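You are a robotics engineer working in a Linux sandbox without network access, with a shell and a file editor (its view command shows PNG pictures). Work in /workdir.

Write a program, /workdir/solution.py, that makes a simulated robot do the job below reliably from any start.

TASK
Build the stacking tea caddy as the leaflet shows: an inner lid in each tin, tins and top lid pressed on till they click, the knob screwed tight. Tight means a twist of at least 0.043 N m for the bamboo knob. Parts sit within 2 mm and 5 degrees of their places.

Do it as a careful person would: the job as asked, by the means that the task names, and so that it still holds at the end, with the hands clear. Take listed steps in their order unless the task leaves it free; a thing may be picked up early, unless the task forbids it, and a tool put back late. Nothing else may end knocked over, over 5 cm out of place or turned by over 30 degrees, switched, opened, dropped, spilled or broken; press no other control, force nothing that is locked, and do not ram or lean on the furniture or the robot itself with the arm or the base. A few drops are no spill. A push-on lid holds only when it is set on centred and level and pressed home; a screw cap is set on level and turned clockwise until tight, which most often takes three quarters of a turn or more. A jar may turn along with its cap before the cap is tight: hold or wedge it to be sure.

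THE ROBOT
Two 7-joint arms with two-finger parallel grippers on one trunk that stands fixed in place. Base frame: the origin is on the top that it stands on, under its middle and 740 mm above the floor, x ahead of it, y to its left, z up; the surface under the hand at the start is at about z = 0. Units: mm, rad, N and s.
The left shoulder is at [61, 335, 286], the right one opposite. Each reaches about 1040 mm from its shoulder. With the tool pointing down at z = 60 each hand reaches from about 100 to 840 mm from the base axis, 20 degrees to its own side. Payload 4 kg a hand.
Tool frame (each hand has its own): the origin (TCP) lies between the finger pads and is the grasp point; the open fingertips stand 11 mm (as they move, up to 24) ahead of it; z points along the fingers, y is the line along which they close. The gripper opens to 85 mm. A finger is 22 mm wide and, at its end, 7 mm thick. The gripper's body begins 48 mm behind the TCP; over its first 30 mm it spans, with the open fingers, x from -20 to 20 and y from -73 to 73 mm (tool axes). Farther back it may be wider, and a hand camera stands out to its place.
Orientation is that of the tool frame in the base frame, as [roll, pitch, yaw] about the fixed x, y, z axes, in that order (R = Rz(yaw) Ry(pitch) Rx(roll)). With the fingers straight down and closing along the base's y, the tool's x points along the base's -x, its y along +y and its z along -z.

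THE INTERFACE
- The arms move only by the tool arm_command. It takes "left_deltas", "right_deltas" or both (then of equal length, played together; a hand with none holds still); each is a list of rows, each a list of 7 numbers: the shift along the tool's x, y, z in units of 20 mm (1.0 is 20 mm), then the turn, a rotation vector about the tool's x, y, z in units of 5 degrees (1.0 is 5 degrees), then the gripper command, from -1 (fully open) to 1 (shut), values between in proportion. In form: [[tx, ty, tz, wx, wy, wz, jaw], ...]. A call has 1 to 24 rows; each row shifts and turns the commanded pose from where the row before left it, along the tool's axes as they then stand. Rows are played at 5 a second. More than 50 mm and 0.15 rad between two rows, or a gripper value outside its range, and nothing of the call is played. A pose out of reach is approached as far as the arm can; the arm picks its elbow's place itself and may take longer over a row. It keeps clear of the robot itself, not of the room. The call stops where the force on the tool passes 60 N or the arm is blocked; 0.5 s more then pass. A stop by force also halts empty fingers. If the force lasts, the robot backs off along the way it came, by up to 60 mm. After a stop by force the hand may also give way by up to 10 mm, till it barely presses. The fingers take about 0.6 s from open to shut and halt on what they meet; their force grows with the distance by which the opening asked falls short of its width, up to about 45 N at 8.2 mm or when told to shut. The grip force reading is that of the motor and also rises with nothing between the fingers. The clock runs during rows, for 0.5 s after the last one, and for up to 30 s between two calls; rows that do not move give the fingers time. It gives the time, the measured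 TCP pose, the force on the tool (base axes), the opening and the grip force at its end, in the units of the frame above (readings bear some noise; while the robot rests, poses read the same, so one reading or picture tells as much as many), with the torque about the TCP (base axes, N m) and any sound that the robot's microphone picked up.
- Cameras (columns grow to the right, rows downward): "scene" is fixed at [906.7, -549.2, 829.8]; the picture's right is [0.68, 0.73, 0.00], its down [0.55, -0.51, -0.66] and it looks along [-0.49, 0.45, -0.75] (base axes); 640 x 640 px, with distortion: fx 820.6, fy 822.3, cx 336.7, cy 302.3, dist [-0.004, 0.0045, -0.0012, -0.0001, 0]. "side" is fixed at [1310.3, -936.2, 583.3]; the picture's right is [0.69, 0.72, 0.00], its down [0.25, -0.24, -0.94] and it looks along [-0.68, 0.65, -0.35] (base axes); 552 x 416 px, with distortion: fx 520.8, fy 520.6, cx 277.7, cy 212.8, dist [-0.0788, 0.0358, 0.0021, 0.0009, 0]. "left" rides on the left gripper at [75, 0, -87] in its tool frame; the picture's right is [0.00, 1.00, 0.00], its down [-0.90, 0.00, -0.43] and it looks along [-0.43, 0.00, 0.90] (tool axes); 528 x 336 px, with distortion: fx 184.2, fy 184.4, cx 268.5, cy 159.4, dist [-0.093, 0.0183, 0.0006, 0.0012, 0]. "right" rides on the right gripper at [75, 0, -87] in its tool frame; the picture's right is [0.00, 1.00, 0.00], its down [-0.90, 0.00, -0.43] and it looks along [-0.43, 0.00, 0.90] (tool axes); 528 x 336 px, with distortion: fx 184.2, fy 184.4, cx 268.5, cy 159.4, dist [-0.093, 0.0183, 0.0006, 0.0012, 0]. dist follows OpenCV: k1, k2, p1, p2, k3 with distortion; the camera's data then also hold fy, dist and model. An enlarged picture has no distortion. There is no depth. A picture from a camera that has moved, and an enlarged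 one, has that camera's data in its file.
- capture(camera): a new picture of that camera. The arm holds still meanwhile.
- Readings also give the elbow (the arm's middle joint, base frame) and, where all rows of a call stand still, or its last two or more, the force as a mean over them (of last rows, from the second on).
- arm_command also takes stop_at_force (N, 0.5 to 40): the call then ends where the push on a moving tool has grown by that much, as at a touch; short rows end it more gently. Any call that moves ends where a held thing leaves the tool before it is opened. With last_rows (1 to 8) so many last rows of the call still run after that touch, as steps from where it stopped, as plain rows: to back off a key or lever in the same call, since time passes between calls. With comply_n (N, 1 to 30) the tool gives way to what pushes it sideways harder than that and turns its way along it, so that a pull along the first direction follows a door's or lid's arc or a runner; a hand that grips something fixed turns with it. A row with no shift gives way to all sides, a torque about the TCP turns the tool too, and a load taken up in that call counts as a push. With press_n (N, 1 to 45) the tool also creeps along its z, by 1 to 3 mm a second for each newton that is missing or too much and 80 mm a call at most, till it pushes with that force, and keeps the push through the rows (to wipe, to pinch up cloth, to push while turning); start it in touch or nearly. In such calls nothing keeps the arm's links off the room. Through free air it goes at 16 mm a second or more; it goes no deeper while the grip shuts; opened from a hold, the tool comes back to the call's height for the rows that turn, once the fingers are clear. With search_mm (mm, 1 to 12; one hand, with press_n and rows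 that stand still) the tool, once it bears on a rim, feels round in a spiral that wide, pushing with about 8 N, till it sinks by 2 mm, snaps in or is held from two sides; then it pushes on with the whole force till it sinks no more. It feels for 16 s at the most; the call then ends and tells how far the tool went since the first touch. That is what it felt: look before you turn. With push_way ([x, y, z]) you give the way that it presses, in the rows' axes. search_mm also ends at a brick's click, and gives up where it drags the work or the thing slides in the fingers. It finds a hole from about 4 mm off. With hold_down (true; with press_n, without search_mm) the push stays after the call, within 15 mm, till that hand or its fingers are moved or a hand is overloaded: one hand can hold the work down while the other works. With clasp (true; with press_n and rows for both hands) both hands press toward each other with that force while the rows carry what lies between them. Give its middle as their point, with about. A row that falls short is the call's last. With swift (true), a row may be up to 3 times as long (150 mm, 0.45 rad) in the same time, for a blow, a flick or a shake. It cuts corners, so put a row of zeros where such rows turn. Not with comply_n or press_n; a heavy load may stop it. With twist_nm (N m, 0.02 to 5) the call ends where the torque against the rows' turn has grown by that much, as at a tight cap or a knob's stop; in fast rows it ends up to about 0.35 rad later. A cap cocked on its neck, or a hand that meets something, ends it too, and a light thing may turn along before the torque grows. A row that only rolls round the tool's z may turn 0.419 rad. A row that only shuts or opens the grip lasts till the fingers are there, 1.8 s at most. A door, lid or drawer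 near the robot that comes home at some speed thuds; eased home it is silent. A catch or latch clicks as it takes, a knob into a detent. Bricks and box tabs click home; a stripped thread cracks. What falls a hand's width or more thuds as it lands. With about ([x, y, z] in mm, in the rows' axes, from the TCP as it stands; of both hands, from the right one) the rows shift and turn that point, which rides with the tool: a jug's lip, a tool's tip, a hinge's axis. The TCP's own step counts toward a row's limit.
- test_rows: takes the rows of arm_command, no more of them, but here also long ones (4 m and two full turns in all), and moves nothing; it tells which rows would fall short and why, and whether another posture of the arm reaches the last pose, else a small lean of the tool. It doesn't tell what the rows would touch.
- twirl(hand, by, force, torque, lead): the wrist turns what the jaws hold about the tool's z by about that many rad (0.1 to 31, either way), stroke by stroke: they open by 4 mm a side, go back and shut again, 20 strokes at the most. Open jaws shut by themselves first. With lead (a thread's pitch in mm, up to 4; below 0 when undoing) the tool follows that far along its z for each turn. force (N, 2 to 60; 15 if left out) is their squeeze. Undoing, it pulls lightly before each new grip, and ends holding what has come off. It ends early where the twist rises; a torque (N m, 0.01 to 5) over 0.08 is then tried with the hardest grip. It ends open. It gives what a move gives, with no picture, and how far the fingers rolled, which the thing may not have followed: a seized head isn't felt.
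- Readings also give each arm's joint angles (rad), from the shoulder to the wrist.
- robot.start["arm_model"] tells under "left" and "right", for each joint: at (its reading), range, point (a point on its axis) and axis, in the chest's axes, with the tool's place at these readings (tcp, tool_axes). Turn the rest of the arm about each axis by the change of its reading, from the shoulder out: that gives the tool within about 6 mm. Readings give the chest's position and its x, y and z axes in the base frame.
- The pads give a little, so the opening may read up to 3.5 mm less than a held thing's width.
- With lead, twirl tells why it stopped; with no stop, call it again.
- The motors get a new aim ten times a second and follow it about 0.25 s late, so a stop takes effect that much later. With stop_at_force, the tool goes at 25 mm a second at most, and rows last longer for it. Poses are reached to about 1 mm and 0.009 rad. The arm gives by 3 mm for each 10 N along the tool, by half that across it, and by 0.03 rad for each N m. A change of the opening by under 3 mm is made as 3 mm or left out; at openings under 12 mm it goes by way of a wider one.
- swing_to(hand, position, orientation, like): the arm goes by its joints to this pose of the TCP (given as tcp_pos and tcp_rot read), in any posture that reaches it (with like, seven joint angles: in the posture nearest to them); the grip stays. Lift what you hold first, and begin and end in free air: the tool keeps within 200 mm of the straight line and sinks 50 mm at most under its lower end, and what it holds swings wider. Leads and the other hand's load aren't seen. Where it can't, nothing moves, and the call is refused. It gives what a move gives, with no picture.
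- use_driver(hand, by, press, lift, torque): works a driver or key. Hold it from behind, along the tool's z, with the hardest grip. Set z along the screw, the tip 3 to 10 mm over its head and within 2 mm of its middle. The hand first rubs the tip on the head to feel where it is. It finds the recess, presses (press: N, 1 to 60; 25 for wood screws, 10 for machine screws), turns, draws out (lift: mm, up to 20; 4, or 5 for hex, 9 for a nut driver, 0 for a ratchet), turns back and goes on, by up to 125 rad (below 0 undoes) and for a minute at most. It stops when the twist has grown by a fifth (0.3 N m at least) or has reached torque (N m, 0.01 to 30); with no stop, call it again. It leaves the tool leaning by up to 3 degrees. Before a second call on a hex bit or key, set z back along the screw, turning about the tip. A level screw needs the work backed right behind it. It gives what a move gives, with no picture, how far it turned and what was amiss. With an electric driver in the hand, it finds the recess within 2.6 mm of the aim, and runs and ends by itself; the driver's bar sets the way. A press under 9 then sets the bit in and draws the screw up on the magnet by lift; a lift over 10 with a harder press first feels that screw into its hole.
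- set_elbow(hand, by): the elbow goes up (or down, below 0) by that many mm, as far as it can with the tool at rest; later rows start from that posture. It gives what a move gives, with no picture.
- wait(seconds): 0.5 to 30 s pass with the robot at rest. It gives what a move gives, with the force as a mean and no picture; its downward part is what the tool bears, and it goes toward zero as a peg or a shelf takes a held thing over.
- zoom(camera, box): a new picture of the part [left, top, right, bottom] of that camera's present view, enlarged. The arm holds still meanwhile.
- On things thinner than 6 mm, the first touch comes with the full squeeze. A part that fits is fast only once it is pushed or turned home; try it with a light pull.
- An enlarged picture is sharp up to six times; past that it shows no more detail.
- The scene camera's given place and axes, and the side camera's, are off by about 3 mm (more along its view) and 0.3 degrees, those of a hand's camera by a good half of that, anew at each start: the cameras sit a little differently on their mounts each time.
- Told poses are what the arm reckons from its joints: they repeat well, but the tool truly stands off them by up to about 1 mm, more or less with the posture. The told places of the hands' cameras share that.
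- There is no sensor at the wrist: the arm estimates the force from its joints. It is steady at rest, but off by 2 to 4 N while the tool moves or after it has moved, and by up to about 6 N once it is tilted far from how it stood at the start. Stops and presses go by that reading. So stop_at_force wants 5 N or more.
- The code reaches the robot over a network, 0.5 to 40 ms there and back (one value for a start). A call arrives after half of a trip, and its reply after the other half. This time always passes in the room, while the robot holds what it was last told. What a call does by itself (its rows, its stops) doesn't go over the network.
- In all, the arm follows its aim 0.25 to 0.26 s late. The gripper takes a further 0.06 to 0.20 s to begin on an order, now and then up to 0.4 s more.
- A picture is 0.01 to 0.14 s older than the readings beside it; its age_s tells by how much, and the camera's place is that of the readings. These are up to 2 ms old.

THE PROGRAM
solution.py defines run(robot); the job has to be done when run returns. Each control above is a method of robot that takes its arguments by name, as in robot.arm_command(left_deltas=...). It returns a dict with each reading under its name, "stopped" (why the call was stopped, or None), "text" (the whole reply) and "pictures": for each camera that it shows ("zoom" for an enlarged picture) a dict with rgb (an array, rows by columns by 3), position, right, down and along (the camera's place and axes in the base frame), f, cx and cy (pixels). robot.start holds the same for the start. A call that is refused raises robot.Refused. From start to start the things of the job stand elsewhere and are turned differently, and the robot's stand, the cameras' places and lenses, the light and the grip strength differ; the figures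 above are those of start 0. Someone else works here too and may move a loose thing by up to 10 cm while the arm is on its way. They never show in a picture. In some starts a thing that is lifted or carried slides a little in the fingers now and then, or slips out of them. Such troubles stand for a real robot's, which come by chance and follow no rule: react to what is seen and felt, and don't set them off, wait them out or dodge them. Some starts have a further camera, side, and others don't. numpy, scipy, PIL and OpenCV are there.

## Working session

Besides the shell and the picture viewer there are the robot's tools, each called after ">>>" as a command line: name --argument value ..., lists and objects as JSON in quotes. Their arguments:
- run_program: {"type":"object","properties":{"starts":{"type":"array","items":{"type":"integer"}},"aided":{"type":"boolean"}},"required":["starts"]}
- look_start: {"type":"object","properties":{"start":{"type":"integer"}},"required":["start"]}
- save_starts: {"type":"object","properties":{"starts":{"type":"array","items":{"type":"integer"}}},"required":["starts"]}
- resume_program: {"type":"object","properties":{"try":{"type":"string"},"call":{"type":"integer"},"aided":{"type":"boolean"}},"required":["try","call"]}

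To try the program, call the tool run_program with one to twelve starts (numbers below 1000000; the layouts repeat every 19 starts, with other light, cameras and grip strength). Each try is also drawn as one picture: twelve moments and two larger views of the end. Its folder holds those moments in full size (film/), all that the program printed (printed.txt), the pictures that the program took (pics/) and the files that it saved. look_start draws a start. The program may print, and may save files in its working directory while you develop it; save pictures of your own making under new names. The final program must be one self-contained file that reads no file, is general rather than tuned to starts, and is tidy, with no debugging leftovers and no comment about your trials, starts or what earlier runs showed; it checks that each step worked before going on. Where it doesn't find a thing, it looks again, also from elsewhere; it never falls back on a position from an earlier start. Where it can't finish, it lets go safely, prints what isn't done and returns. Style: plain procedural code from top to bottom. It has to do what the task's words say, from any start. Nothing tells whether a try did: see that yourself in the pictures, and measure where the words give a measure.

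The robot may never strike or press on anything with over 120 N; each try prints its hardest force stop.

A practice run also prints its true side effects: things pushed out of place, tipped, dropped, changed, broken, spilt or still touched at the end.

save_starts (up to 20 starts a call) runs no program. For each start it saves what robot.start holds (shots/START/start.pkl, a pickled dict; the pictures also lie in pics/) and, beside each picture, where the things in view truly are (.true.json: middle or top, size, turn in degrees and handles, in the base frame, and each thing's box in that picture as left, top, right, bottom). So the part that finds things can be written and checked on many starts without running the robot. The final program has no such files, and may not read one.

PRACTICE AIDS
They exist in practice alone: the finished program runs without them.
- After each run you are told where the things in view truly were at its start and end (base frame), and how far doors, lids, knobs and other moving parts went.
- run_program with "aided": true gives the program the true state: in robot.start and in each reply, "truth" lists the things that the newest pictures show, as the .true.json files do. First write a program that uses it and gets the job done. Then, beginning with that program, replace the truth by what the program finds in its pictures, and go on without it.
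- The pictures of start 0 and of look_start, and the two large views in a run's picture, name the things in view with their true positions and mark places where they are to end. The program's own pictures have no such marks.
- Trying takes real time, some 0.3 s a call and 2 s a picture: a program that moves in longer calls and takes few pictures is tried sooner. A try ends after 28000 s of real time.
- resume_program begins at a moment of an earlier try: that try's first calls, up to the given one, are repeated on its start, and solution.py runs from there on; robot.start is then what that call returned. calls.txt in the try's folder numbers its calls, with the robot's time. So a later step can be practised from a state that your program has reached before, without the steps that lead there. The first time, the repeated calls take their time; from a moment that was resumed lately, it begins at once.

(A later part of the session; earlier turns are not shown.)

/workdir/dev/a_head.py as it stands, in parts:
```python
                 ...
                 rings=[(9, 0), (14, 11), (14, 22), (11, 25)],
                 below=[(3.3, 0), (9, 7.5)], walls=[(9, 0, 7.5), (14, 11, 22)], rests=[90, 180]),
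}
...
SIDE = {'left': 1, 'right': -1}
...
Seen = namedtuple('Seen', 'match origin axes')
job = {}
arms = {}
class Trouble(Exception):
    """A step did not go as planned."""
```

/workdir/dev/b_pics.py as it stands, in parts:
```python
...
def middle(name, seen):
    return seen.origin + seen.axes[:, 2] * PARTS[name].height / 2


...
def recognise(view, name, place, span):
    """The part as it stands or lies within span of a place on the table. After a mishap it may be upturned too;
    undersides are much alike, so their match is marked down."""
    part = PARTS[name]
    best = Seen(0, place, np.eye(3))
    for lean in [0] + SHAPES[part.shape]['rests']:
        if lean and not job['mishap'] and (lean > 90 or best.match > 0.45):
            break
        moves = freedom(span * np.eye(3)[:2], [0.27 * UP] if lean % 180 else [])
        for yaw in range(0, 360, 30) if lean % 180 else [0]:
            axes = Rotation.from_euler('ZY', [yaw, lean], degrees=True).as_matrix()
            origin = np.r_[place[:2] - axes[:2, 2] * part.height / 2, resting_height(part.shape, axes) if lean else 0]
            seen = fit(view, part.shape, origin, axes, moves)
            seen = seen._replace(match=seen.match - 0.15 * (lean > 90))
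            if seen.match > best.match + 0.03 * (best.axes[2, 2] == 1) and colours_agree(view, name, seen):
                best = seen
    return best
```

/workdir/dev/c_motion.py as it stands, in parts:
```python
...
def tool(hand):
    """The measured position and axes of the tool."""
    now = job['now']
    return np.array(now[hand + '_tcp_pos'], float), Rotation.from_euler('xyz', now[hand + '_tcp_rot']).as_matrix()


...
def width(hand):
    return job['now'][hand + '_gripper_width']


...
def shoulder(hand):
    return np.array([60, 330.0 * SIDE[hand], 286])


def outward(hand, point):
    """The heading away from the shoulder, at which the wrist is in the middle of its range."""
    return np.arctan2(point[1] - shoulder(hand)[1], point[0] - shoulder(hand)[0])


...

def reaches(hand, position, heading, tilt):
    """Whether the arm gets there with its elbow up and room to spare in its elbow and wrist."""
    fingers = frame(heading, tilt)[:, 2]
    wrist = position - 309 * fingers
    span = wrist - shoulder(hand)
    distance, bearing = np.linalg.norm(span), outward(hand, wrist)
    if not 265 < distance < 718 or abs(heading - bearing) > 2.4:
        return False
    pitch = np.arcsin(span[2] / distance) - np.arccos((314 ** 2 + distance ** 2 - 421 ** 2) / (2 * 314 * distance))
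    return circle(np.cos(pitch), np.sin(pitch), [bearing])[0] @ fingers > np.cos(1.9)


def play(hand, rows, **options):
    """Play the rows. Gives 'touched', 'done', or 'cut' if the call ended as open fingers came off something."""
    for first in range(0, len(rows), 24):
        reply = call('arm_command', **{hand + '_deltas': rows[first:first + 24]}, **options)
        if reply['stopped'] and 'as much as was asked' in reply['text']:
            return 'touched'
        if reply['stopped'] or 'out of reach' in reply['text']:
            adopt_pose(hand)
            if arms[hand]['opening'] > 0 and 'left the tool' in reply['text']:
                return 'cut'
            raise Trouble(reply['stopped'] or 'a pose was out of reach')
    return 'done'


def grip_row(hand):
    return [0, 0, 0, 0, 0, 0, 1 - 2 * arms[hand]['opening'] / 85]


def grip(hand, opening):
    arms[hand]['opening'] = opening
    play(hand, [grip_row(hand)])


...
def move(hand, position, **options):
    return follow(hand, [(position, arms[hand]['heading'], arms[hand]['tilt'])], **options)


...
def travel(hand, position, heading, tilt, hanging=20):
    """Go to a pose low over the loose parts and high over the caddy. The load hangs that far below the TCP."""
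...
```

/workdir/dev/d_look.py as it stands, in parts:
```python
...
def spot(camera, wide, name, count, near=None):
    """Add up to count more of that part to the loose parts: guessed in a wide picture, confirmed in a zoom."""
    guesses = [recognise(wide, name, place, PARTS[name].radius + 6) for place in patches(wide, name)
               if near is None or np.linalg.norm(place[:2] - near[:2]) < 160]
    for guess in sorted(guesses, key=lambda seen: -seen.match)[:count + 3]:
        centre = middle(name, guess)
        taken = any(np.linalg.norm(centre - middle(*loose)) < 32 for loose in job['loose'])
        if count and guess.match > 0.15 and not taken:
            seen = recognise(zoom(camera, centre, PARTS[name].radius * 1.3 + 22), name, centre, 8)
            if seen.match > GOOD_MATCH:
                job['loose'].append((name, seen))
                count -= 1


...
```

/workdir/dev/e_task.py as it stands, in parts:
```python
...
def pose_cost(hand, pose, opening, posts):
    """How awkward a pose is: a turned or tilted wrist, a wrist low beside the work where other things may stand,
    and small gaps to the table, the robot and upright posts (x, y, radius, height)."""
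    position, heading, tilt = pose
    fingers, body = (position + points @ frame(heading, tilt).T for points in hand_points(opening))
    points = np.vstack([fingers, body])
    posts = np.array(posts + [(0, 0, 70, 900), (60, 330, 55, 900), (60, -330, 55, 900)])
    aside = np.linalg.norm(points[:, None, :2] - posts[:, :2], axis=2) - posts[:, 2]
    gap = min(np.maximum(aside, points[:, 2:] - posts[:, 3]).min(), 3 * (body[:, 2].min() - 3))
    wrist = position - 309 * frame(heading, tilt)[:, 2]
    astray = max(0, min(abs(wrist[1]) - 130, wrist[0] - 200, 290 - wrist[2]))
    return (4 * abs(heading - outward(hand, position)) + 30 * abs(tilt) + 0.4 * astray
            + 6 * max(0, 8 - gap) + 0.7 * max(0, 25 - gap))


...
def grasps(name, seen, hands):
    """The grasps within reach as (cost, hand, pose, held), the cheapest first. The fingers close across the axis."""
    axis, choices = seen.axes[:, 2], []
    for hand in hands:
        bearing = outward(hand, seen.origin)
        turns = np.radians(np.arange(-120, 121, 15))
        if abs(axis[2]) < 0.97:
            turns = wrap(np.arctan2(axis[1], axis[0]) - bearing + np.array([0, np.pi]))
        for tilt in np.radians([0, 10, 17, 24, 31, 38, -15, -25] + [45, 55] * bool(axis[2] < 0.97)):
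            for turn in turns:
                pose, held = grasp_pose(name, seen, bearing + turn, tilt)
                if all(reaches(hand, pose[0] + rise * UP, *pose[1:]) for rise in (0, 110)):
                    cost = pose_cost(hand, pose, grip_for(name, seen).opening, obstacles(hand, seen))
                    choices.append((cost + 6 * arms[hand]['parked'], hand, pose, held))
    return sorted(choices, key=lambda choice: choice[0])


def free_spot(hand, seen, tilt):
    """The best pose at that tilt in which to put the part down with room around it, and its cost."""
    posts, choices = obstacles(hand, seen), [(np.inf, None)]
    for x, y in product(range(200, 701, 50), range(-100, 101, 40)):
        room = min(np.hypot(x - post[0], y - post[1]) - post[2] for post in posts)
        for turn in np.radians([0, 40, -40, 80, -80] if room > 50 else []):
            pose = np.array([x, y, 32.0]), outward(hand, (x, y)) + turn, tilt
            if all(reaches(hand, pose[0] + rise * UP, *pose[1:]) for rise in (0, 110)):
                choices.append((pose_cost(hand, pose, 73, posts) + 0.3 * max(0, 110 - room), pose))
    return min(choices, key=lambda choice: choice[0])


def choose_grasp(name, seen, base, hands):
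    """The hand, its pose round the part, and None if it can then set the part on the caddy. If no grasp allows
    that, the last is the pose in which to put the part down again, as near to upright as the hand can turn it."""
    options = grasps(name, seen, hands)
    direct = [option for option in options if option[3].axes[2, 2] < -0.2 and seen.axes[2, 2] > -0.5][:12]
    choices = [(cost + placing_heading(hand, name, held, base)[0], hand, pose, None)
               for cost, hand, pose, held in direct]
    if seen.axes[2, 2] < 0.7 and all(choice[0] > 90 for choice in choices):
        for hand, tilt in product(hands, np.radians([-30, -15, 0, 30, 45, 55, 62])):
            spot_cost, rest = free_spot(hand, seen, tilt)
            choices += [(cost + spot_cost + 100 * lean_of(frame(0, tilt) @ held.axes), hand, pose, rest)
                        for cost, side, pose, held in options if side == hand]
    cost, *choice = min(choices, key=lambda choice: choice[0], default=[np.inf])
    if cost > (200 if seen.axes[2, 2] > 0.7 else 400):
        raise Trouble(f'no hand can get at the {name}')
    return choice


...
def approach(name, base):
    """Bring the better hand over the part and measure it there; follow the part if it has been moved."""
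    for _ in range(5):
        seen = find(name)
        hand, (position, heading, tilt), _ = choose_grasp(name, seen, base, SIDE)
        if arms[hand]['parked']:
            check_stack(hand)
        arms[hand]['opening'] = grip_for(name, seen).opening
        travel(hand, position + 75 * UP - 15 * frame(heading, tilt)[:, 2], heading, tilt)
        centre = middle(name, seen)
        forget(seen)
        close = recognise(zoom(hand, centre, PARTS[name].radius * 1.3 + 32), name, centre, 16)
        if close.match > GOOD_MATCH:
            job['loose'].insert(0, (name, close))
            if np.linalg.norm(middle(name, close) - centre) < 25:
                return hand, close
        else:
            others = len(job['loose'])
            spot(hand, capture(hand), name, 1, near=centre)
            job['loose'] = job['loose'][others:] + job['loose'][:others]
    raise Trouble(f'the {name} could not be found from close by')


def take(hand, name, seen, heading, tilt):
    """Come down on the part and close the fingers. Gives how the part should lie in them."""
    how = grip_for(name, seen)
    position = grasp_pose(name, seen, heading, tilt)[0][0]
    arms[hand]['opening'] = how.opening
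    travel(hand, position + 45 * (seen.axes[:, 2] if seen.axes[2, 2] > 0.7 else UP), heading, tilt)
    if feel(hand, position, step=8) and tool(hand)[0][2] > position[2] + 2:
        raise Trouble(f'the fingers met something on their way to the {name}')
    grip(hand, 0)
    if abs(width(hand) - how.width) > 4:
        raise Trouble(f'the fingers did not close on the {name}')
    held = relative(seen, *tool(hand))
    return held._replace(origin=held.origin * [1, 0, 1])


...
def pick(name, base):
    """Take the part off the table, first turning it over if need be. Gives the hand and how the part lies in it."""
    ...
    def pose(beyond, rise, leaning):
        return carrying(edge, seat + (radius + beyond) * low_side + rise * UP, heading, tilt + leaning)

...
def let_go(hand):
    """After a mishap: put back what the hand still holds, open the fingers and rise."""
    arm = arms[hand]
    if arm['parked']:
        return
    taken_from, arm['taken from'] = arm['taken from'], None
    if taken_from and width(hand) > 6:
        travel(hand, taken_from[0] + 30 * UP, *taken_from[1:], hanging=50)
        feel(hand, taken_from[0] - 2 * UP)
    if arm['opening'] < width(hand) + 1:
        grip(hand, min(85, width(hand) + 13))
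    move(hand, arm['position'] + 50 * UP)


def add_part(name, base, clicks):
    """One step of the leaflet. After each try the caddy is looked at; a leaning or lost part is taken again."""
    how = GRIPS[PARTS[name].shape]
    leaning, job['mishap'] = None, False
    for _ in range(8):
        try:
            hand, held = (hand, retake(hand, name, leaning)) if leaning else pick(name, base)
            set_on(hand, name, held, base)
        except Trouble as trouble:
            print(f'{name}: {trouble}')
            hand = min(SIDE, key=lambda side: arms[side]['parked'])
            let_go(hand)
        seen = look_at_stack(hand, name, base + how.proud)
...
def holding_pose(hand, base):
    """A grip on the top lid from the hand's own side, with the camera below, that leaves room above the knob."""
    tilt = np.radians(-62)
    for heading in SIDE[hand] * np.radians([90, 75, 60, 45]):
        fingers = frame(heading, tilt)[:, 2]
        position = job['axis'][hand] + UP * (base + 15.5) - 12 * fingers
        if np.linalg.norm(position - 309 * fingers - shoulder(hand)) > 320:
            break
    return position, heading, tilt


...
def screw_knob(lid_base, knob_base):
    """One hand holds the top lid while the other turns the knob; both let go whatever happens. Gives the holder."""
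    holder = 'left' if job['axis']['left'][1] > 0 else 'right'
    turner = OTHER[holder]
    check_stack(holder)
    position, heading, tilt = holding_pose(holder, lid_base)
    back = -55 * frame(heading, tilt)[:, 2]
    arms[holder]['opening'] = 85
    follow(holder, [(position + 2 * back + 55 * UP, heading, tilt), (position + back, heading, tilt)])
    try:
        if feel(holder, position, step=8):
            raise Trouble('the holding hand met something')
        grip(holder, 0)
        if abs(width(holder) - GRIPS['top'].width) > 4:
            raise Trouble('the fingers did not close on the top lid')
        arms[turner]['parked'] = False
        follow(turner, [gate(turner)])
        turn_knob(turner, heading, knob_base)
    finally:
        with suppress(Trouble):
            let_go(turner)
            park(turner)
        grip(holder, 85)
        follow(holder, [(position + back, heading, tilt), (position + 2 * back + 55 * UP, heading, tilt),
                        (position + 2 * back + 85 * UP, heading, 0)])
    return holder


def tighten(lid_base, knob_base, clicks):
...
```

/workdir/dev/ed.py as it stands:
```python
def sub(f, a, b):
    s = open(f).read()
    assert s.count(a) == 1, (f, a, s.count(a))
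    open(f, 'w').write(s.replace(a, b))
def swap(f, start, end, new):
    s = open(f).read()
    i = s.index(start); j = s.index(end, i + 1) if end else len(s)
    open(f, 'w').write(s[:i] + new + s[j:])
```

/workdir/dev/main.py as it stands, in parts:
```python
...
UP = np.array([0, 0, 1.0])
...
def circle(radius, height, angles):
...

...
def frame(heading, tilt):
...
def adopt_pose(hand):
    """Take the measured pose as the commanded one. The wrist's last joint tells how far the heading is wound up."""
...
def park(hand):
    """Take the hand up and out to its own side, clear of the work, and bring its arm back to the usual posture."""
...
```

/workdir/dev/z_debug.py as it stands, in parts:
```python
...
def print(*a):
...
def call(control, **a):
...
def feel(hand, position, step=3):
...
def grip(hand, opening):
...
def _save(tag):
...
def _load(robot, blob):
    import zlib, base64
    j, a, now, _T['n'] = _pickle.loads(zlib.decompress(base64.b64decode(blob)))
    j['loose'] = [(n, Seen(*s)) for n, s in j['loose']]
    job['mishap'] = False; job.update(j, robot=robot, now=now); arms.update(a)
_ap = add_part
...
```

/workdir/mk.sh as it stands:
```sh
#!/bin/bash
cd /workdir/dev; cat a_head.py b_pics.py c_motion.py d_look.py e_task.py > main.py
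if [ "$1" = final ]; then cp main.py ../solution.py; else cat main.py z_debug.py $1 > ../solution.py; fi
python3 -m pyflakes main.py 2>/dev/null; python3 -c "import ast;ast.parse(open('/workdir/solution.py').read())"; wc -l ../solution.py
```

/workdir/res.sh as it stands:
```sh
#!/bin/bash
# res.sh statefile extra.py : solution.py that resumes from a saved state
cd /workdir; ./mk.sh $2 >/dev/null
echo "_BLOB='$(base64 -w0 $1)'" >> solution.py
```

>>> resume_program --try "runs/057_start16" --call 160 --aided true

```text
start 16: the program ran to its end; ended at 642 s after 94 calls; force stops 0; side effects: none; picture: runs/059_start16/film.png
truly, at the start (base frame, mm): inner lid middle [413.0, -79.0, 8.0], turned 68.0 degrees; inner lid middle [619.0, -29.0, 8.0], turned 63.0 degrees; inner lid middle [407.0, 210.0, 8.0], turned -35.0 degrees; green stacking tin middle [196.0, 213.0, 29.0], turned -156.0 degrees; red stacking tin middle [591.0, 162.0, 29.0], turned 31.0 degrees; blue stacking tin middle [773.0, 109.0, 29.0], turned 25.0 degrees; top lid middle [297.0, -54.0, 17.0], turned -14.0 degrees; bamboo knob middle [248.0, 40.0, 13.0], turned -86.0 degrees; leaflet middle [511.0, -240.0, 133.0], turned 176.0 degrees; bamboo caddy foot middle [430.0, 50.0, 19.0], turned -180.0 degrees
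truly, at the end (base frame, mm): inner lid middle [413.0, -79.0, 8.0], turned 68.0 degrees; inner lid middle [184.0, -108.0, 8.0], turned 139.0 degrees; inner lid middle [408.0, 208.0, 8.0], turned -34.0 degrees; green stacking tin middle [196.0, 213.0, 29.0], turned -156.0 degrees; red stacking tin middle [109.0, -148.0, 29.0], turned 141.0 degrees; blue stacking tin middle [773.0, 109.0, 29.0], turned 25.0 degrees; top lid middle [590.0, -133.0, 16.0], turned 58.0 degrees; bamboo knob middle [194.0, -61.0, 13.0], turned 132.0 degrees
[169] cpu 55.251996543000004 [('green tin', np.float64(0.55), array([190. , 205.1,  28.5]), 0.0), ('red tin', np.float64(0.49), array([ 100.3, -159.4,   28.5]), 0.0), ('blue tin', np.float64(0.57), array([769.3, 103.8,  28.5]), 0.0), ('top lid', np.float64(0.42), array([ 585.3, -140. ,   16. ]), 158.0), ('knob', np.float64(0.45), array([715.8, -66.7,  12.5]), 180.0), ('inner lid', np.float64(0.67), array([691.7, 195.6,   8.2]), 180.0), ('inner lid', np.float64(0.68), array([402.8, 202.8,   8.2]), 0.0), ('inner lid', np.float64(0.54), array([407.6, -87.1,   8.2]), 0.0)]
[177] top lid the fingers met something on their way to the top lid
[198] inner lid picked
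[251] knob the knob is nowhere to be seen
```

```bash
cd /workdir; cat runs/059_start16/log.txt
```

```text
[161 369] capture scene
[161 369]   ODD [('inner lid', 8, 180), ('top lid', 16, 158), ('bamboo knob', 13, 180)]
[162 369]   see green tin m 0.55 [190.  205.1  28.5] tilt 0.0 err [-6.  -7.9 -0.5] tilt 0
[163 369]   see red tin m 0.49 [ 100.3 -159.4   28.5] tilt 0.0 err [ -8.7 -11.4  -0.5] tilt 0
[164 369]   see blue tin m 0.57 [769.3 103.8  28.5] tilt 0.0 err [-3.7 -5.2 -0.5] tilt 0
[165 369]   see top lid m 0.42 [ 585.3 -140.    16. ] tilt 158.0 err [-4.7 -7.   0. ] tilt 158
[166 369]   see knob m 0.45 [715.8 -66.7  12.5] tilt 180.0 err [-3.2 -6.7 -0.5] tilt 180
[167 369]   see inner lid m 0.67 [691.7 195.6   8.2] tilt 180.0 err [-3.3 -5.4  0.2] tilt 180
[168 369]   see inner lid m 0.68 [402.8 202.8   8.2] tilt 0.0 err [-4.2 -7.2  0.2] tilt 0
[169 369]   see inner lid m 0.54 [407.6 -87.1   8.2] tilt 0.0 err [-5.4 -8.1  0.2] tilt 0
[169 369] PRINT cpu 55.251996543000004 [('green tin', np.float64(0.55), array([190. , 205.1,  28.5]), 0.0), ('red tin', np.float64(0.49), array([ 100.3, -159.4,   28.5]), 0.0), ('blue tin', np.float64(0.57), array([769.3, 103.8,  28.5]), 0.0), ('top lid', np.float64(0.42), array([ 585.3, -140. ,   16. ]), 158.0), ('knob', np.float64(0.45), array([715.8, -66.7,  12.5]), 180.0), ('inner lid', np.float64(0.67), array([691.7, 195.6,   8.2]), 180.0), ('inner lid', np.float64(0.68), array([402.8, 202.8,   8.2]), 0.0), ('inner lid', np.float64(0.54), array([407.6, -87.1,   8.2]), 0.0)]
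[172 430]   stack right foot m 0.49 [430.1  49.3  -0.8] tilt 0.4 err [ 0.1 -0.7 -4.3] tilt 0 J [-0.2  0.2  0.9]
[175 437]   see top lid m 0.34 [ 590.6 -132.    16. ] tilt 158.0 err [0.6 1.  0. ] tilt 158
[175 437] GRASP top lid right [ 589.6 -134.4   29.3] turn -133 tilt -25 REST [600.  20.  32.] turn 0 tilt 62
[177 442]   feel True [ 0.2 -0.3 38.4] F [ 0.  -1.2  1. ]
[177 442] PRINT top lid the fingers met something on their way to the top lid
[182 454]   see inner lid m 0.60 [696.1 201.1   8.2] tilt 180.0 err [1.1 0.1 0.2] tilt 180
[182 454] GRASP inner lid right [687.9 194.3  23.3] turn -0 tilt 55 REST [200. -60.  32.] turn 0 tilt -30
[188 470]   feel True [0.4 0.8 2.1] F [ 2.  -0.9  1.7]
[192 476]   see inner lid m 0.00 [197.2 -65.4  16.4] tilt 0.0 err [13.2 42.6  8.4] tilt 180
[193 476] capture right
[195 480]   see inner lid m 0.58 [407.6 208.7   8.2] tilt 0.0 err [ 0.6 -1.3  0.2] tilt 0
[195 480] GRASP inner lid right [407.6 208.7  30. ] turn 0 tilt 0 
[198 486] PRINT inner lid picked
[200 490]   feel False [ 0.7 -0.2  2. ] F [-0.3 -1.5  4.7]
[204 498]   see knob m 0.44 [720.1 -60.7  12.5] tilt 180.0 err [ 1.1 -0.7 -0.5] tilt 180
[204 498] GRASP knob right [710.4 -61.9  24.9] turn -15 tilt 55 REST [200. -60.  32.] turn 0 tilt -30
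[210 514]   feel True [-0.2 -0.5  3. ] F [2.  0.1 3. ]
[214 519]   ODD [('inner lid', 8, 180), ('top lid', 16, 158), ('bamboo knob', 13, 62)]
[214 519]   see knob m 0.18 [196.5 -59.2  12.5] tilt 0.0 err [ 2.5  1.8 -0.5] tilt 62
[215 519] capture right
[216 519]   see knob m 0.21 [196.4 -59.   12.5] tilt 0.0 err [ 2.4  2.  -0.5] tilt 62
[219 529] capture scene
[220 529]   see top lid m 0.45 [ 585.2 -140.    16. ] tilt 158.0 err [-4.8 -7.   0. ] tilt 158
[221 529]   see knob m 0.23 [190.7 -67.1  14. ] tilt 90.0 err [-3.3 -6.1  1. ] tilt 62
[222 529] capture side
[223 529]   see knob m 0.25 [206.3 -52.3  14. ] tilt 90.0 err [12.3  8.7  1. ] tilt 62
[224 529]   see inner lid m 0.15 [650.7  76.7   8.2] tilt 0.0 err [ 242.7 -131.3    0.2] tilt 0
[225 529]   see inner lid m 0.15 [457.6  60.1   8.2] tilt 0.0 err [ 44.6 139.1   0.2] tilt 0
[226 529]   see inner lid m 0.26 [497.   50.2  10.3] tilt 154.0 err [ 84.  129.2   2.3] tilt 0
[227 529]   see inner lid m 0.22 [ 15.8 190.7   8.2] tilt 0.0 err [-168.2  298.7    0.2] tilt 180
[229 580] capture left
[230 580]   see knob m 0.26 [192.6 -64.6  12.5] tilt 0.0 err [-1.4 -3.6 -0.5] tilt 62
[233 591] capture right
[234 591]   see knob m 0.18 [194.4 -61.3  14. ] tilt 90.0 err [ 0.4 -0.3  1. ] tilt 62
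[235 591]   see inner lid m 0.58 [ 185.6 -107.9    8.2] tilt 180.0 err [1.6 0.1 0.2] tilt 180
[238 613] capture left
[239 613]   see knob m 0.19 [193.  -63.1  12.5] tilt 0.0 err [-1.  -2.1 -0.5] tilt 62
[242 619] capture right
[243 619]   see knob m 0.26 [193.1 -64.3  12.5] tilt 0.0 err [-0.9 -3.3 -0.5] tilt 62
[246 626] capture left
[247 626]   see knob m 0.22 [190.9 -65.9  12.5] tilt 0.0 err [-3.1 -4.9 -0.5] tilt 62
[250 635] capture right
[251 635]   see knob m 0.24 [190.2 -64.5  14. ] tilt 90.0 err [-3.8 -3.5  1. ] tilt 62
[251 635] PRINT knob the knob is nowhere to be seen
```

View /workdir/runs/059_start16/film.png

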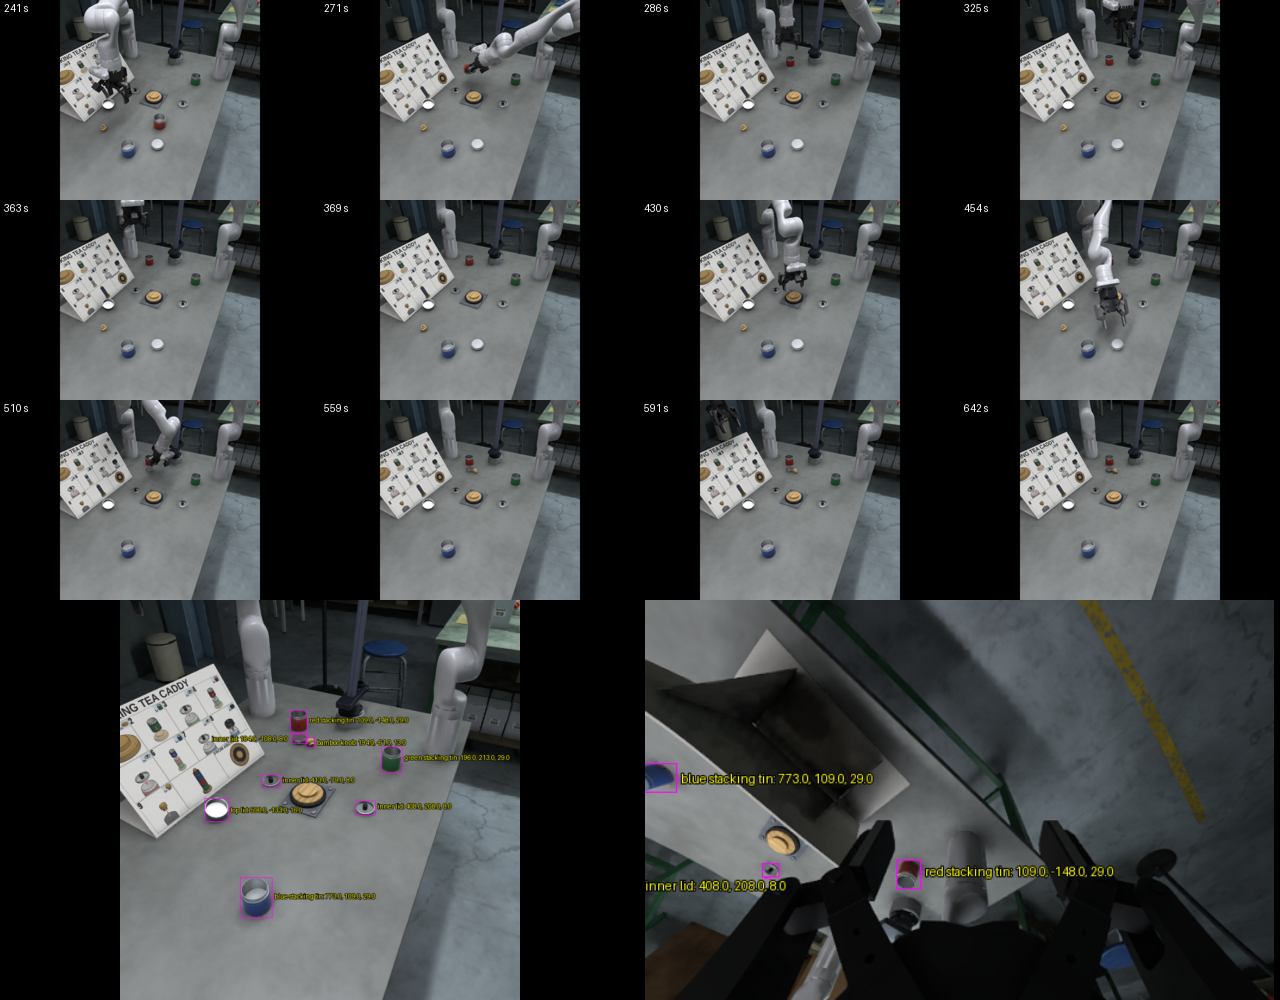

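```bash
cd /workdir; ls runs/059_start16/pics | grep -v json | tr '\n' ' '; f=$(ls runs/059_start16/pics/*right.png | head -1); g=$(ls runs/059_start16/pics/*right.png | sed -n 2p); python3 dev/mont.py /tmp/m.png 2 1.2 $f $g
```

```text
201_scene.png 202_zoom.png 203_zoom.png 204_zoom.png 205_zoom.png 207_zoom.png 208_zoom.png 209_zoom.png 210_zoom.png 214_zoom.png 217_zoom.png 225_zoom.png 235_zoom.png 236_right.png 239_zoom.png 248_zoom.png 259_zoom.png 260_right.png 261_zoom.png 264_scene.png 265_zoom.png 266_zoom.png 268_side.png 269_zoom.png 270_zoom.png 271_zoom.png 272_zoom.png 273_zoom.png 275_left.png 276_zoom.png 280_right.png 281_zoom.png 282_zoom.png 285_left.png 286_zoom.png 289_right.png 290_zoom.png 294_left.png 295_zoom.png 298_right.png 299_zoom.png 
```

View /tmp/m.png

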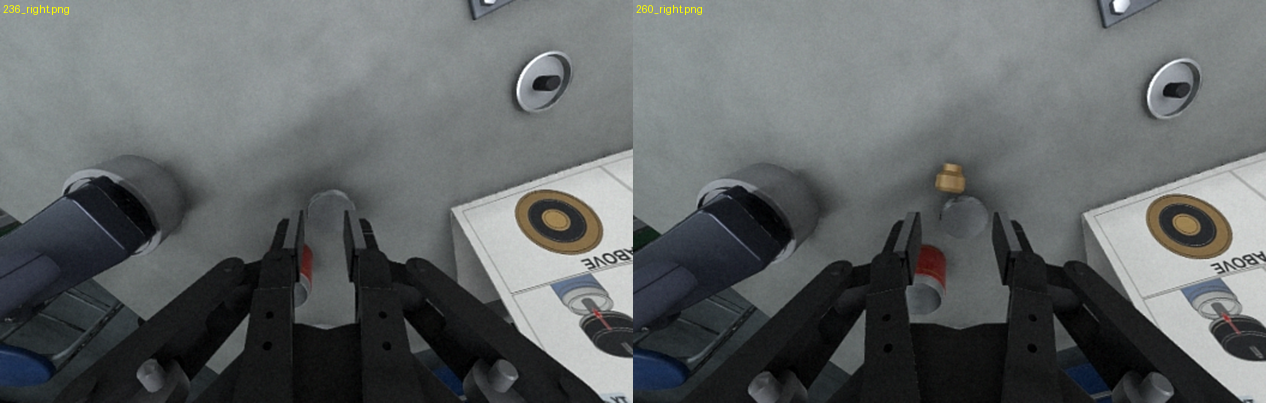

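```bash
cd /workdir/dev; python3 - <<'E'
from ed import *
sub('a_head.py', "walls=[(9, 0, 7.5), (14, 11, 22)], rests=[90, 180])", "walls=[(9, 0, 7.5), (14, 11, 22)], rests=[62, 90, 180])")
sub('b_pics.py', "seen.match - 0.15 * (lean > 90)", "seen.match - 0.1 * (lean > 90)")
sub('b_pics.py', "        if lean and not job['mishap'] and (lean > 90 or best.match > 0.45):", "        if lean and not job['mishap'] and (lean > 90 or best.match > 0.45 and best.axes[2, 2] == 1):")
sub('d_look.py', """        taken = any(np.linalg.norm(centre - middle(*loose)) < 32 for loose in job['loose'])
        if count and guess.match > 0.15 and not taken:""", """        taken = [middle(*loose) for loose in job['loose']] + list(job['axis'].values())
        if count and guess.match > 0.15 and all(np.linalg.norm(centre[:2] - other[:2]) > 32 for other in taken):""")
sub('e_task.py', """            others = len(job['loose'])
""", """            others = len(job['loose'])
            grip(hand, 85)
""")
sub('e_task.py', '''    """The grasps within reach as (cost, hand, pose, held), the cheapest first. The fingers close across the axis."""
''', '''    """The grasps within reach as (cost, hand, pose, held), the cheapest first. The fingers close across the axis.
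    A grasp costs more if the hand has been stopped on its way to one like it."""
''')
sub('e_task.py', "[45, 55] * bool", "[45, 55, 62] * bool")
sub('e_task.py', """                    choices.append((cost + 6 * arms[hand]['parked'], hand, pose, held))""",
"""                    cost += 70 * sum(np.linalg.norm(frame(*pose[1:]) - axes) < 0.7 for axes in job['stopped at'])
                    choices.append((cost + 6 * arms[hand]['parked'], hand, pose, held))""")
sub('e_task.py', "[-30, -15, 0, 30, 45, 55, 62]", "[-42, -30, -15, 0, 30, 45, 55, 62]")
sub('e_task.py', """        raise Trouble(f'the fingers met something on their way""", """        job['stopped at'].append(frame(heading, tilt))
        raise Trouble(f'the fingers met something on their way""")
sub('e_task.py', "    leaning, job['mishap'] = None, False\n", "    leaning, job['stopped at'] = None, []\n")
sub('z_debug.py', "job['mishap'] = False; ", "job['mishap'] = False; job['stopped at'] = []; ")
E
cat > x12.py <<'E'
def run(robot):
    _load(robot, _BLOB)
    job['now'] = robot.start
    for h in SIDE: adopt_pose(h); arms[h].update(parked=True, opening=85)
    job['mishap'] = True
    for name in ('inner lid', 'knob', 'top lid'):
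      job['stopped at'] = []
      for _ in range(3):
        try:
            hand, held = pick(name, 22)
            print(name, 'picked')
            let_go(hand)
            c = arms[hand]['position']
            job['loose'].append((name, Seen(0, c * [1, 1, 0], np.eye(3))))
            break
        except Trouble as e:
            print(name, e)
            for h in SIDE: let_go(h)
      _save('after' + name)
    for h in SIDE: park(h)
E
cd ..; ls runs/059_start16/*.bin; sed -n 165,172p runs/059_start16/calls.txt; ./res.sh runs/059_start16/state_169_surveyed.bin x12.py
```

```text
runs/059_start16/state_169_surveyed.bin
runs/059_start16/state_179_aftertop_lid.bin
runs/059_start16/state_202_afterinner_lid.bin
runs/059_start16/state_253_afterknob.bin
165 406.0 s zoom
166 409.5 s zoom
167 420.2 s zoom
168 420.7 s zoom
169 421.2 s zoom
170 426.8 s arm_command
171 429.7 s arm_command
172 429.7 s zoom
```

>>> resume_program --try "runs/057_start16" --call 160 --aided true

```text
start 16: the program crashed; ended at 445 s after 34 calls; force stops 0; side effects: none; picture: runs/060_start16/film.png
truly, at the start (base frame, mm): inner lid middle [413.0, -79.0, 8.0], turned 68.0 degrees; inner lid middle [619.0, -29.0, 8.0], turned 63.0 degrees; inner lid middle [407.0, 210.0, 8.0], turned -35.0 degrees; green stacking tin middle [196.0, 213.0, 29.0], turned -156.0 degrees; red stacking tin middle [591.0, 162.0, 29.0], turned 31.0 degrees; blue stacking tin middle [773.0, 109.0, 29.0], turned 25.0 degrees; top lid middle [297.0, -54.0, 17.0], turned -14.0 degrees; bamboo knob middle [248.0, 40.0, 13.0], turned -86.0 degrees; leaflet middle [511.0, -240.0, 133.0], turned 176.0 degrees; bamboo caddy foot middle [430.0, 50.0, 19.0], turned -180.0 degrees
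truly, at the end (base frame, mm): inner lid middle [413.0, -79.0, 8.0], turned 68.0 degrees; inner lid middle [206.0, -51.0, 8.0], turned 178.0 degrees; inner lid middle [407.0, 210.0, 8.0], turned -35.0 degrees; green stacking tin middle [196.0, 213.0, 29.0], turned -156.0 degrees; red stacking tin middle [109.0, -148.0, 29.0], turned 141.0 degrees; blue stacking tin middle [773.0, 109.0, 29.0], turned 25.0 degrees; top lid middle [590.0, -133.0, 16.0], turned 58.0 degrees; bamboo knob middle [587.0, 30.0, 14.0], turned -132.0 degrees; bamboo caddy foot middle [430.0, 50.0, 19.0], turned -180.0 degrees; leaflet middle [509.0, -258.0, 133.0], turned 177.0 degrees
[187] inner lid picked
[201] knob a pose was out of reach
Traceback (most recent call last):
  File "solution.py", line 1257, in run
    hand, held = pick(name, 22)
                 ~~~~^^^^^^^^^^
  File "solution.py", line 879, in pick
    hand, seen = approach(name, base)
                 ~~~~~~~~^^^^^^^^^^^^
  File "solution.py", line 829, in approach
    travel(hand, position + 75 * UP - 15 * frame(heading, tilt)[:, 2], heading, tilt)
    ~~~~~~^^^^^^^^^^^^^^^^^^^^^^^^^^^^^^^^^^^^^^^^^^^^^^^^^^^^^^^^^^^^^^^^^^^^^^^^^^^
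  File "solution.py", line 469, in travel
    follow(hand, poses + [(position, heading, tilt)])
    ~~~~~~^^^^^^^^^^^^^^^^^^^^^^^^^^^^^^^^^^^^^^^^^^^
  File "solution.py", line 410, in follow
    outcome = play(hand, rows + [grip_row(hand)] * (0 if options else 2), **options)
  File "solution.py", line 383, in play
    raise Trouble(reply['stopped'] or 'a pose was out of reach')
<run_path>.Trouble: a pose was out of reach

During handling of the above exception, another exception occurred:

Traceback (most recent call last):
  File "solution.py", line 1265, in run
    for h in SIDE: let_go(h)
                   ~~~~~~^^^
  File "solution.py", line 983, in let_go
    move(hand, arm['position'] + 50 * UP)
    ~~~~^^^^^^^^^^^^^^^^^^^^^^^^^^^^^^^^^
  File "solution.py", line 427, in move
    return follow(hand, [(position, arms[hand]['heading'], arms[hand]['tilt'])], **options)
  File "solution.py", line 410, in follow
    outcome = play(hand, rows + [grip_row(hand)] * (0 if options else 2), **options)
  File "solution.py", line 383, in play
    raise Trouble(reply['stopped'] or 'a pose was out of reach')
<run_path>.Trouble: a pose was out of reach
```

```bash
cd /workdir; cat runs/060_start16/log.txt
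```

```text
[172 377]   ODD [('inner lid', 8, 180), ('top lid', 16, 158), ('bamboo knob', 13, 180)]
[172 377]   stack right foot m 0.49 [430.2  49.2  -0.8] tilt 0.4 err [ 0.2 -0.8 -4.3] tilt 0 J [-0.2  0.2  0.9]
[174 380]   see inner lid m 0.65 [696.1 200.9   8.2] tilt 180.0 err [ 1.1 -0.1  0.2] tilt 180
[174 380] GRASP inner lid right [687.3 193.5  21.9] turn 0 tilt 62 REST [200. -60.  32.] turn 0 tilt -42
[180 397]   feel True [0.7 0.2 2.2] F [1.9 0.  3.5]
[184 403]   ODD [('top lid', 16, 158), ('bamboo knob', 13, 180)]
[184 403]   see inner lid m 0.58 [206.3 -51.3   8.2] tilt 0.0 err [ 0.3 -0.3  0.2] tilt 0
[184 403] GRASP inner lid right [206.3 -51.3  30. ] turn 0 tilt 0 
[187 408] PRINT inner lid picked
[189 413]   feel False [0.2 0.2 1.3] F [0.7 0.9 4.5]
[193 422]   see knob m 0.46 [720.2 -60.8  12.5] tilt 180.0 err [ 1.2 -0.8 -0.5] tilt 180
[193 422] GRASP knob right [711.8 -54.3  23.1] turn -61 tilt 62 REST [600.  20.  32.] turn -80 tilt -42
[198 437]   feel False [0.1 0.6 5.5] F [-1.7 -2.1  8.3]
[201 441]   !! right hand out of reach, approached as far as the arm can: row 4 (row 4: joint 4 at its end (1 is at the shoulder); short by 1.0 mm and 0.087 rad)
[201 441] PRINT knob a pose was out of reach
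[203 445]   !! right hand out of reach, approached as far as the arm can: row 2 (row 2: joint 4, 6 at its end (1 is at the shoulder); short by 13.0 mm and 0.017 rad)
```

View /workdir/runs/060_start16/film.png

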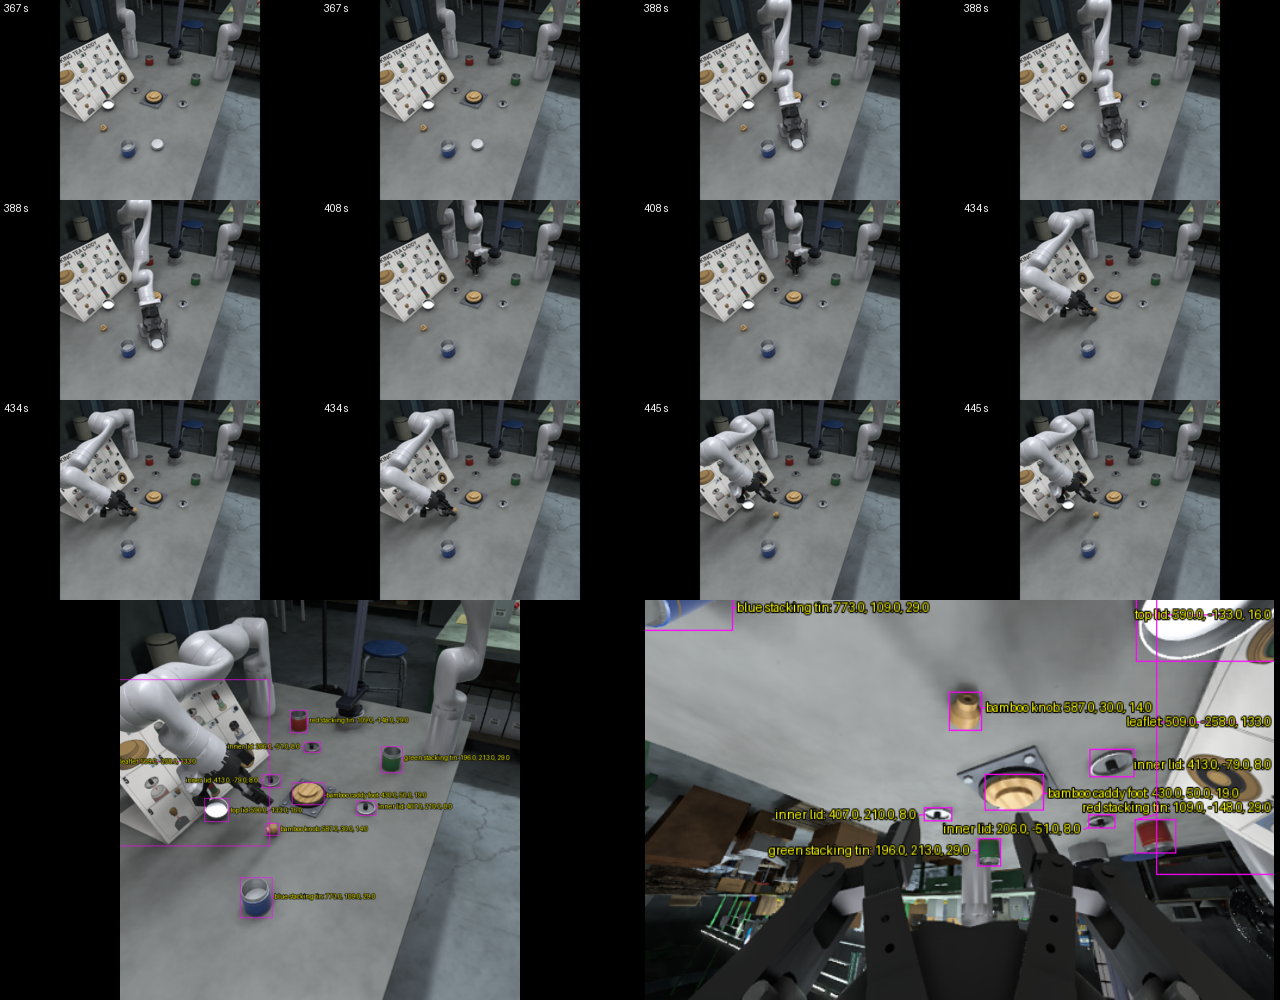

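```bash
cd /workdir/dev; python3 - <<'E'
from ed import *
sub('c_motion.py', '''def reaches(hand, position, heading, tilt):
    """Whether the arm gets there with its elbow up and room to spare in its elbow and wrist."""
    fingers = frame(heading, tilt)[:, 2]
    wrist = position - 309 * fingers
    span = wrist - shoulder(hand)
    distance, bearing = np.linalg.norm(span), outward(hand, wrist)
''', '''def wrist(position, heading, tilt):
    return position - 309 * frame(heading, tilt)[:, 2]


def stretch(hand, pose):
    return np.linalg.norm(wrist(*pose) - shoulder(hand))


def reaches(hand, position, heading, tilt):
    """Whether the arm gets there with its elbow up and room to spare in its elbow and wrist."""
    joint = wrist(position, heading, tilt)
    distance, bearing = np.linalg.norm(joint - shoulder(hand)), outward(hand, joint)
''')
sub('c_motion.py', '''    pitch = np.arcsin(span[2] / distance) - np.arccos((314 ** 2 + distance ** 2 - 421 ** 2) / (2 * 314 * distance))
    return circle(np.cos(pitch), np.sin(pitch), [bearing])[0] @ fingers > np.cos(1.9)
''', '''    pitch = np.arcsin((joint - shoulder(hand))[2] / distance)
    pitch -= np.arccos((314 ** 2 + distance ** 2 - 421 ** 2) / (2 * 314 * distance))
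    return circle(np.cos(pitch), np.sin(pitch), [bearing])[0] @ frame(heading, tilt)[:, 2] > np.cos(1.9)
''')
swap('c_motion.py', 'def play(', 'def grip_row', '''def play(hand, rows, **options):
    """Play the rows. Gives 'touched', 'done', or 'cut' if the call ended as open fingers came off something."""
    short = False
    for first in range(0, len(rows), 24):
        reply = call('arm_command', **{hand + '_deltas': rows[first:first + 24]}, **options)
        short = short or 'out of reach' in reply['text']
        if reply['stopped'] and 'as much as was asked' in reply['text']:
            return 'touched'
        if reply['stopped']:
            adopt_pose(hand)
            if arms[hand]['opening'] > 0 and 'left the tool' in reply['text']:
                return 'cut'
            raise Trouble(reply['stopped'])
    position, axes = tool(hand)
    if short and max(np.linalg.norm(position - arms[hand]['position']),
                     100 * np.linalg.norm(axes - arms[hand]['axes'])) > 6:
        adopt_pose(hand)
        raise Trouble('a pose was out of reach')
    return 'done'


''')
sub('e_task.py', '''    wrist = position - 309 * frame(heading, tilt)[:, 2]
    astray = max(0, min(abs(wrist[1]) - 130, wrist[0] - 200, 290 - wrist[2]))
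''', '''    x, y, z = wrist(*pose)
    astray = max(0, min(abs(y) - 130, x - 200, 290 - z))
''')
sub('e_task.py', '''                choices.append((pose_cost(hand, pose, 73, posts) + 0.3 * max(0, 110 - room), pose))''',
'''                strain = 0.3 * max(0, 110 - room) + 0.5 * max(0, stretch(hand, pose) - 600)
                choices.append((pose_cost(hand, pose, 73, posts) + strain, pose))''')
sub('e_task.py', '''        fingers = frame(heading, tilt)[:, 2]
        position = job['axis'][hand] + UP * (base + 15.5) - 12 * fingers
        if np.linalg.norm(position - 309 * fingers - shoulder(hand)) > 320:
''', '''        position = job['axis'][hand] + UP * (base + 15.5) - 12 * frame(heading, tilt)[:, 2]
        if stretch(hand, (position, heading, tilt)) > 320:
''')
sub('e_task.py', '''    if taken_from and width(hand) > 6:
        travel(hand, taken_from[0] + 30 * UP, *taken_from[1:], hanging=50)
        feel(hand, taken_from[0] - 2 * UP)
    if arm['opening'] < width(hand) + 1:
        grip(hand, min(85, width(hand) + 13))
    move(hand, arm['position'] + 50 * UP)
''', '''    with suppress(Trouble):
        if taken_from and width(hand) > 6:
            travel(hand, taken_from[0] + 30 * UP, *taken_from[1:], hanging=50)
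            feel(hand, taken_from[0] - 2 * UP)
    with suppress(Trouble):
        if arm['opening'] < width(hand) + 1:
            grip(hand, min(85, width(hand) + 13))
        move(hand, arm['position'] + 50 * UP)
''')
sub('e_task.py', '''        with suppress(Trouble):
            let_go(turner)
            park(turner)
''', '''        let_go(turner)
        with suppress(Trouble):
            park(turner)
''')
sub('e_task.py', '''            with suppress(Trouble):
                let_go(hand)
    for hand''', '''            let_go(hand)
    for hand''')
sub('z_debug.py', "l[:170]", "l[:300]")
E
cd ..; ./res.sh runs/059_start16/state_169_surveyed.bin x12.py
```

```text
(no output)
```

>>> resume_program --try "runs/057_start16" --call 160 --aided true

```text
start 16: the program ran to its end; ended at 665 s after 104 calls; force stops 0; side effects: none; picture: runs/061_start16/film.png
truly, at the start (base frame, mm): inner lid middle [413.0, -79.0, 8.0], turned 68.0 degrees; inner lid middle [619.0, -29.0, 8.0], turned 63.0 degrees; inner lid middle [407.0, 210.0, 8.0], turned -35.0 degrees; green stacking tin middle [196.0, 213.0, 29.0], turned -156.0 degrees; red stacking tin middle [591.0, 162.0, 29.0], turned 31.0 degrees; blue stacking tin middle [773.0, 109.0, 29.0], turned 25.0 degrees; top lid middle [297.0, -54.0, 17.0], turned -14.0 degrees; bamboo knob middle [248.0, 40.0, 13.0], turned -86.0 degrees; leaflet middle [511.0, -240.0, 133.0], turned 176.0 degrees; bamboo caddy foot middle [430.0, 50.0, 19.0], turned -180.0 degrees
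truly, at the end (base frame, mm): inner lid middle [413.0, -79.0, 8.0], turned 68.0 degrees; inner lid middle [213.0, -48.0, 8.0], turned 173.0 degrees; inner lid middle [407.0, 210.0, 8.0], turned -35.0 degrees; green stacking tin middle [196.0, 213.0, 29.0], turned -156.0 degrees; red stacking tin middle [109.0, -148.0, 29.0], turned 141.0 degrees; blue stacking tin middle [773.0, 109.0, 29.0], turned 25.0 degrees; top lid middle [590.0, -133.0, 16.0], turned 58.0 degrees; bamboo knob middle [247.0, 68.0, 13.0], turned -35.0 degrees
[187] inner lid picked
[226] knob picked
[241] top lid the fingers met something on their way to the top lid
[256] top lid stopped in row 5 (right hand): the arm was blocked (forearm on something outside); the commanded pose is now the measured one
[269] top lid stopped in row 6 (right hand): the arm was blocked (forearm on something outside); the commanded pose is now the measured one
```

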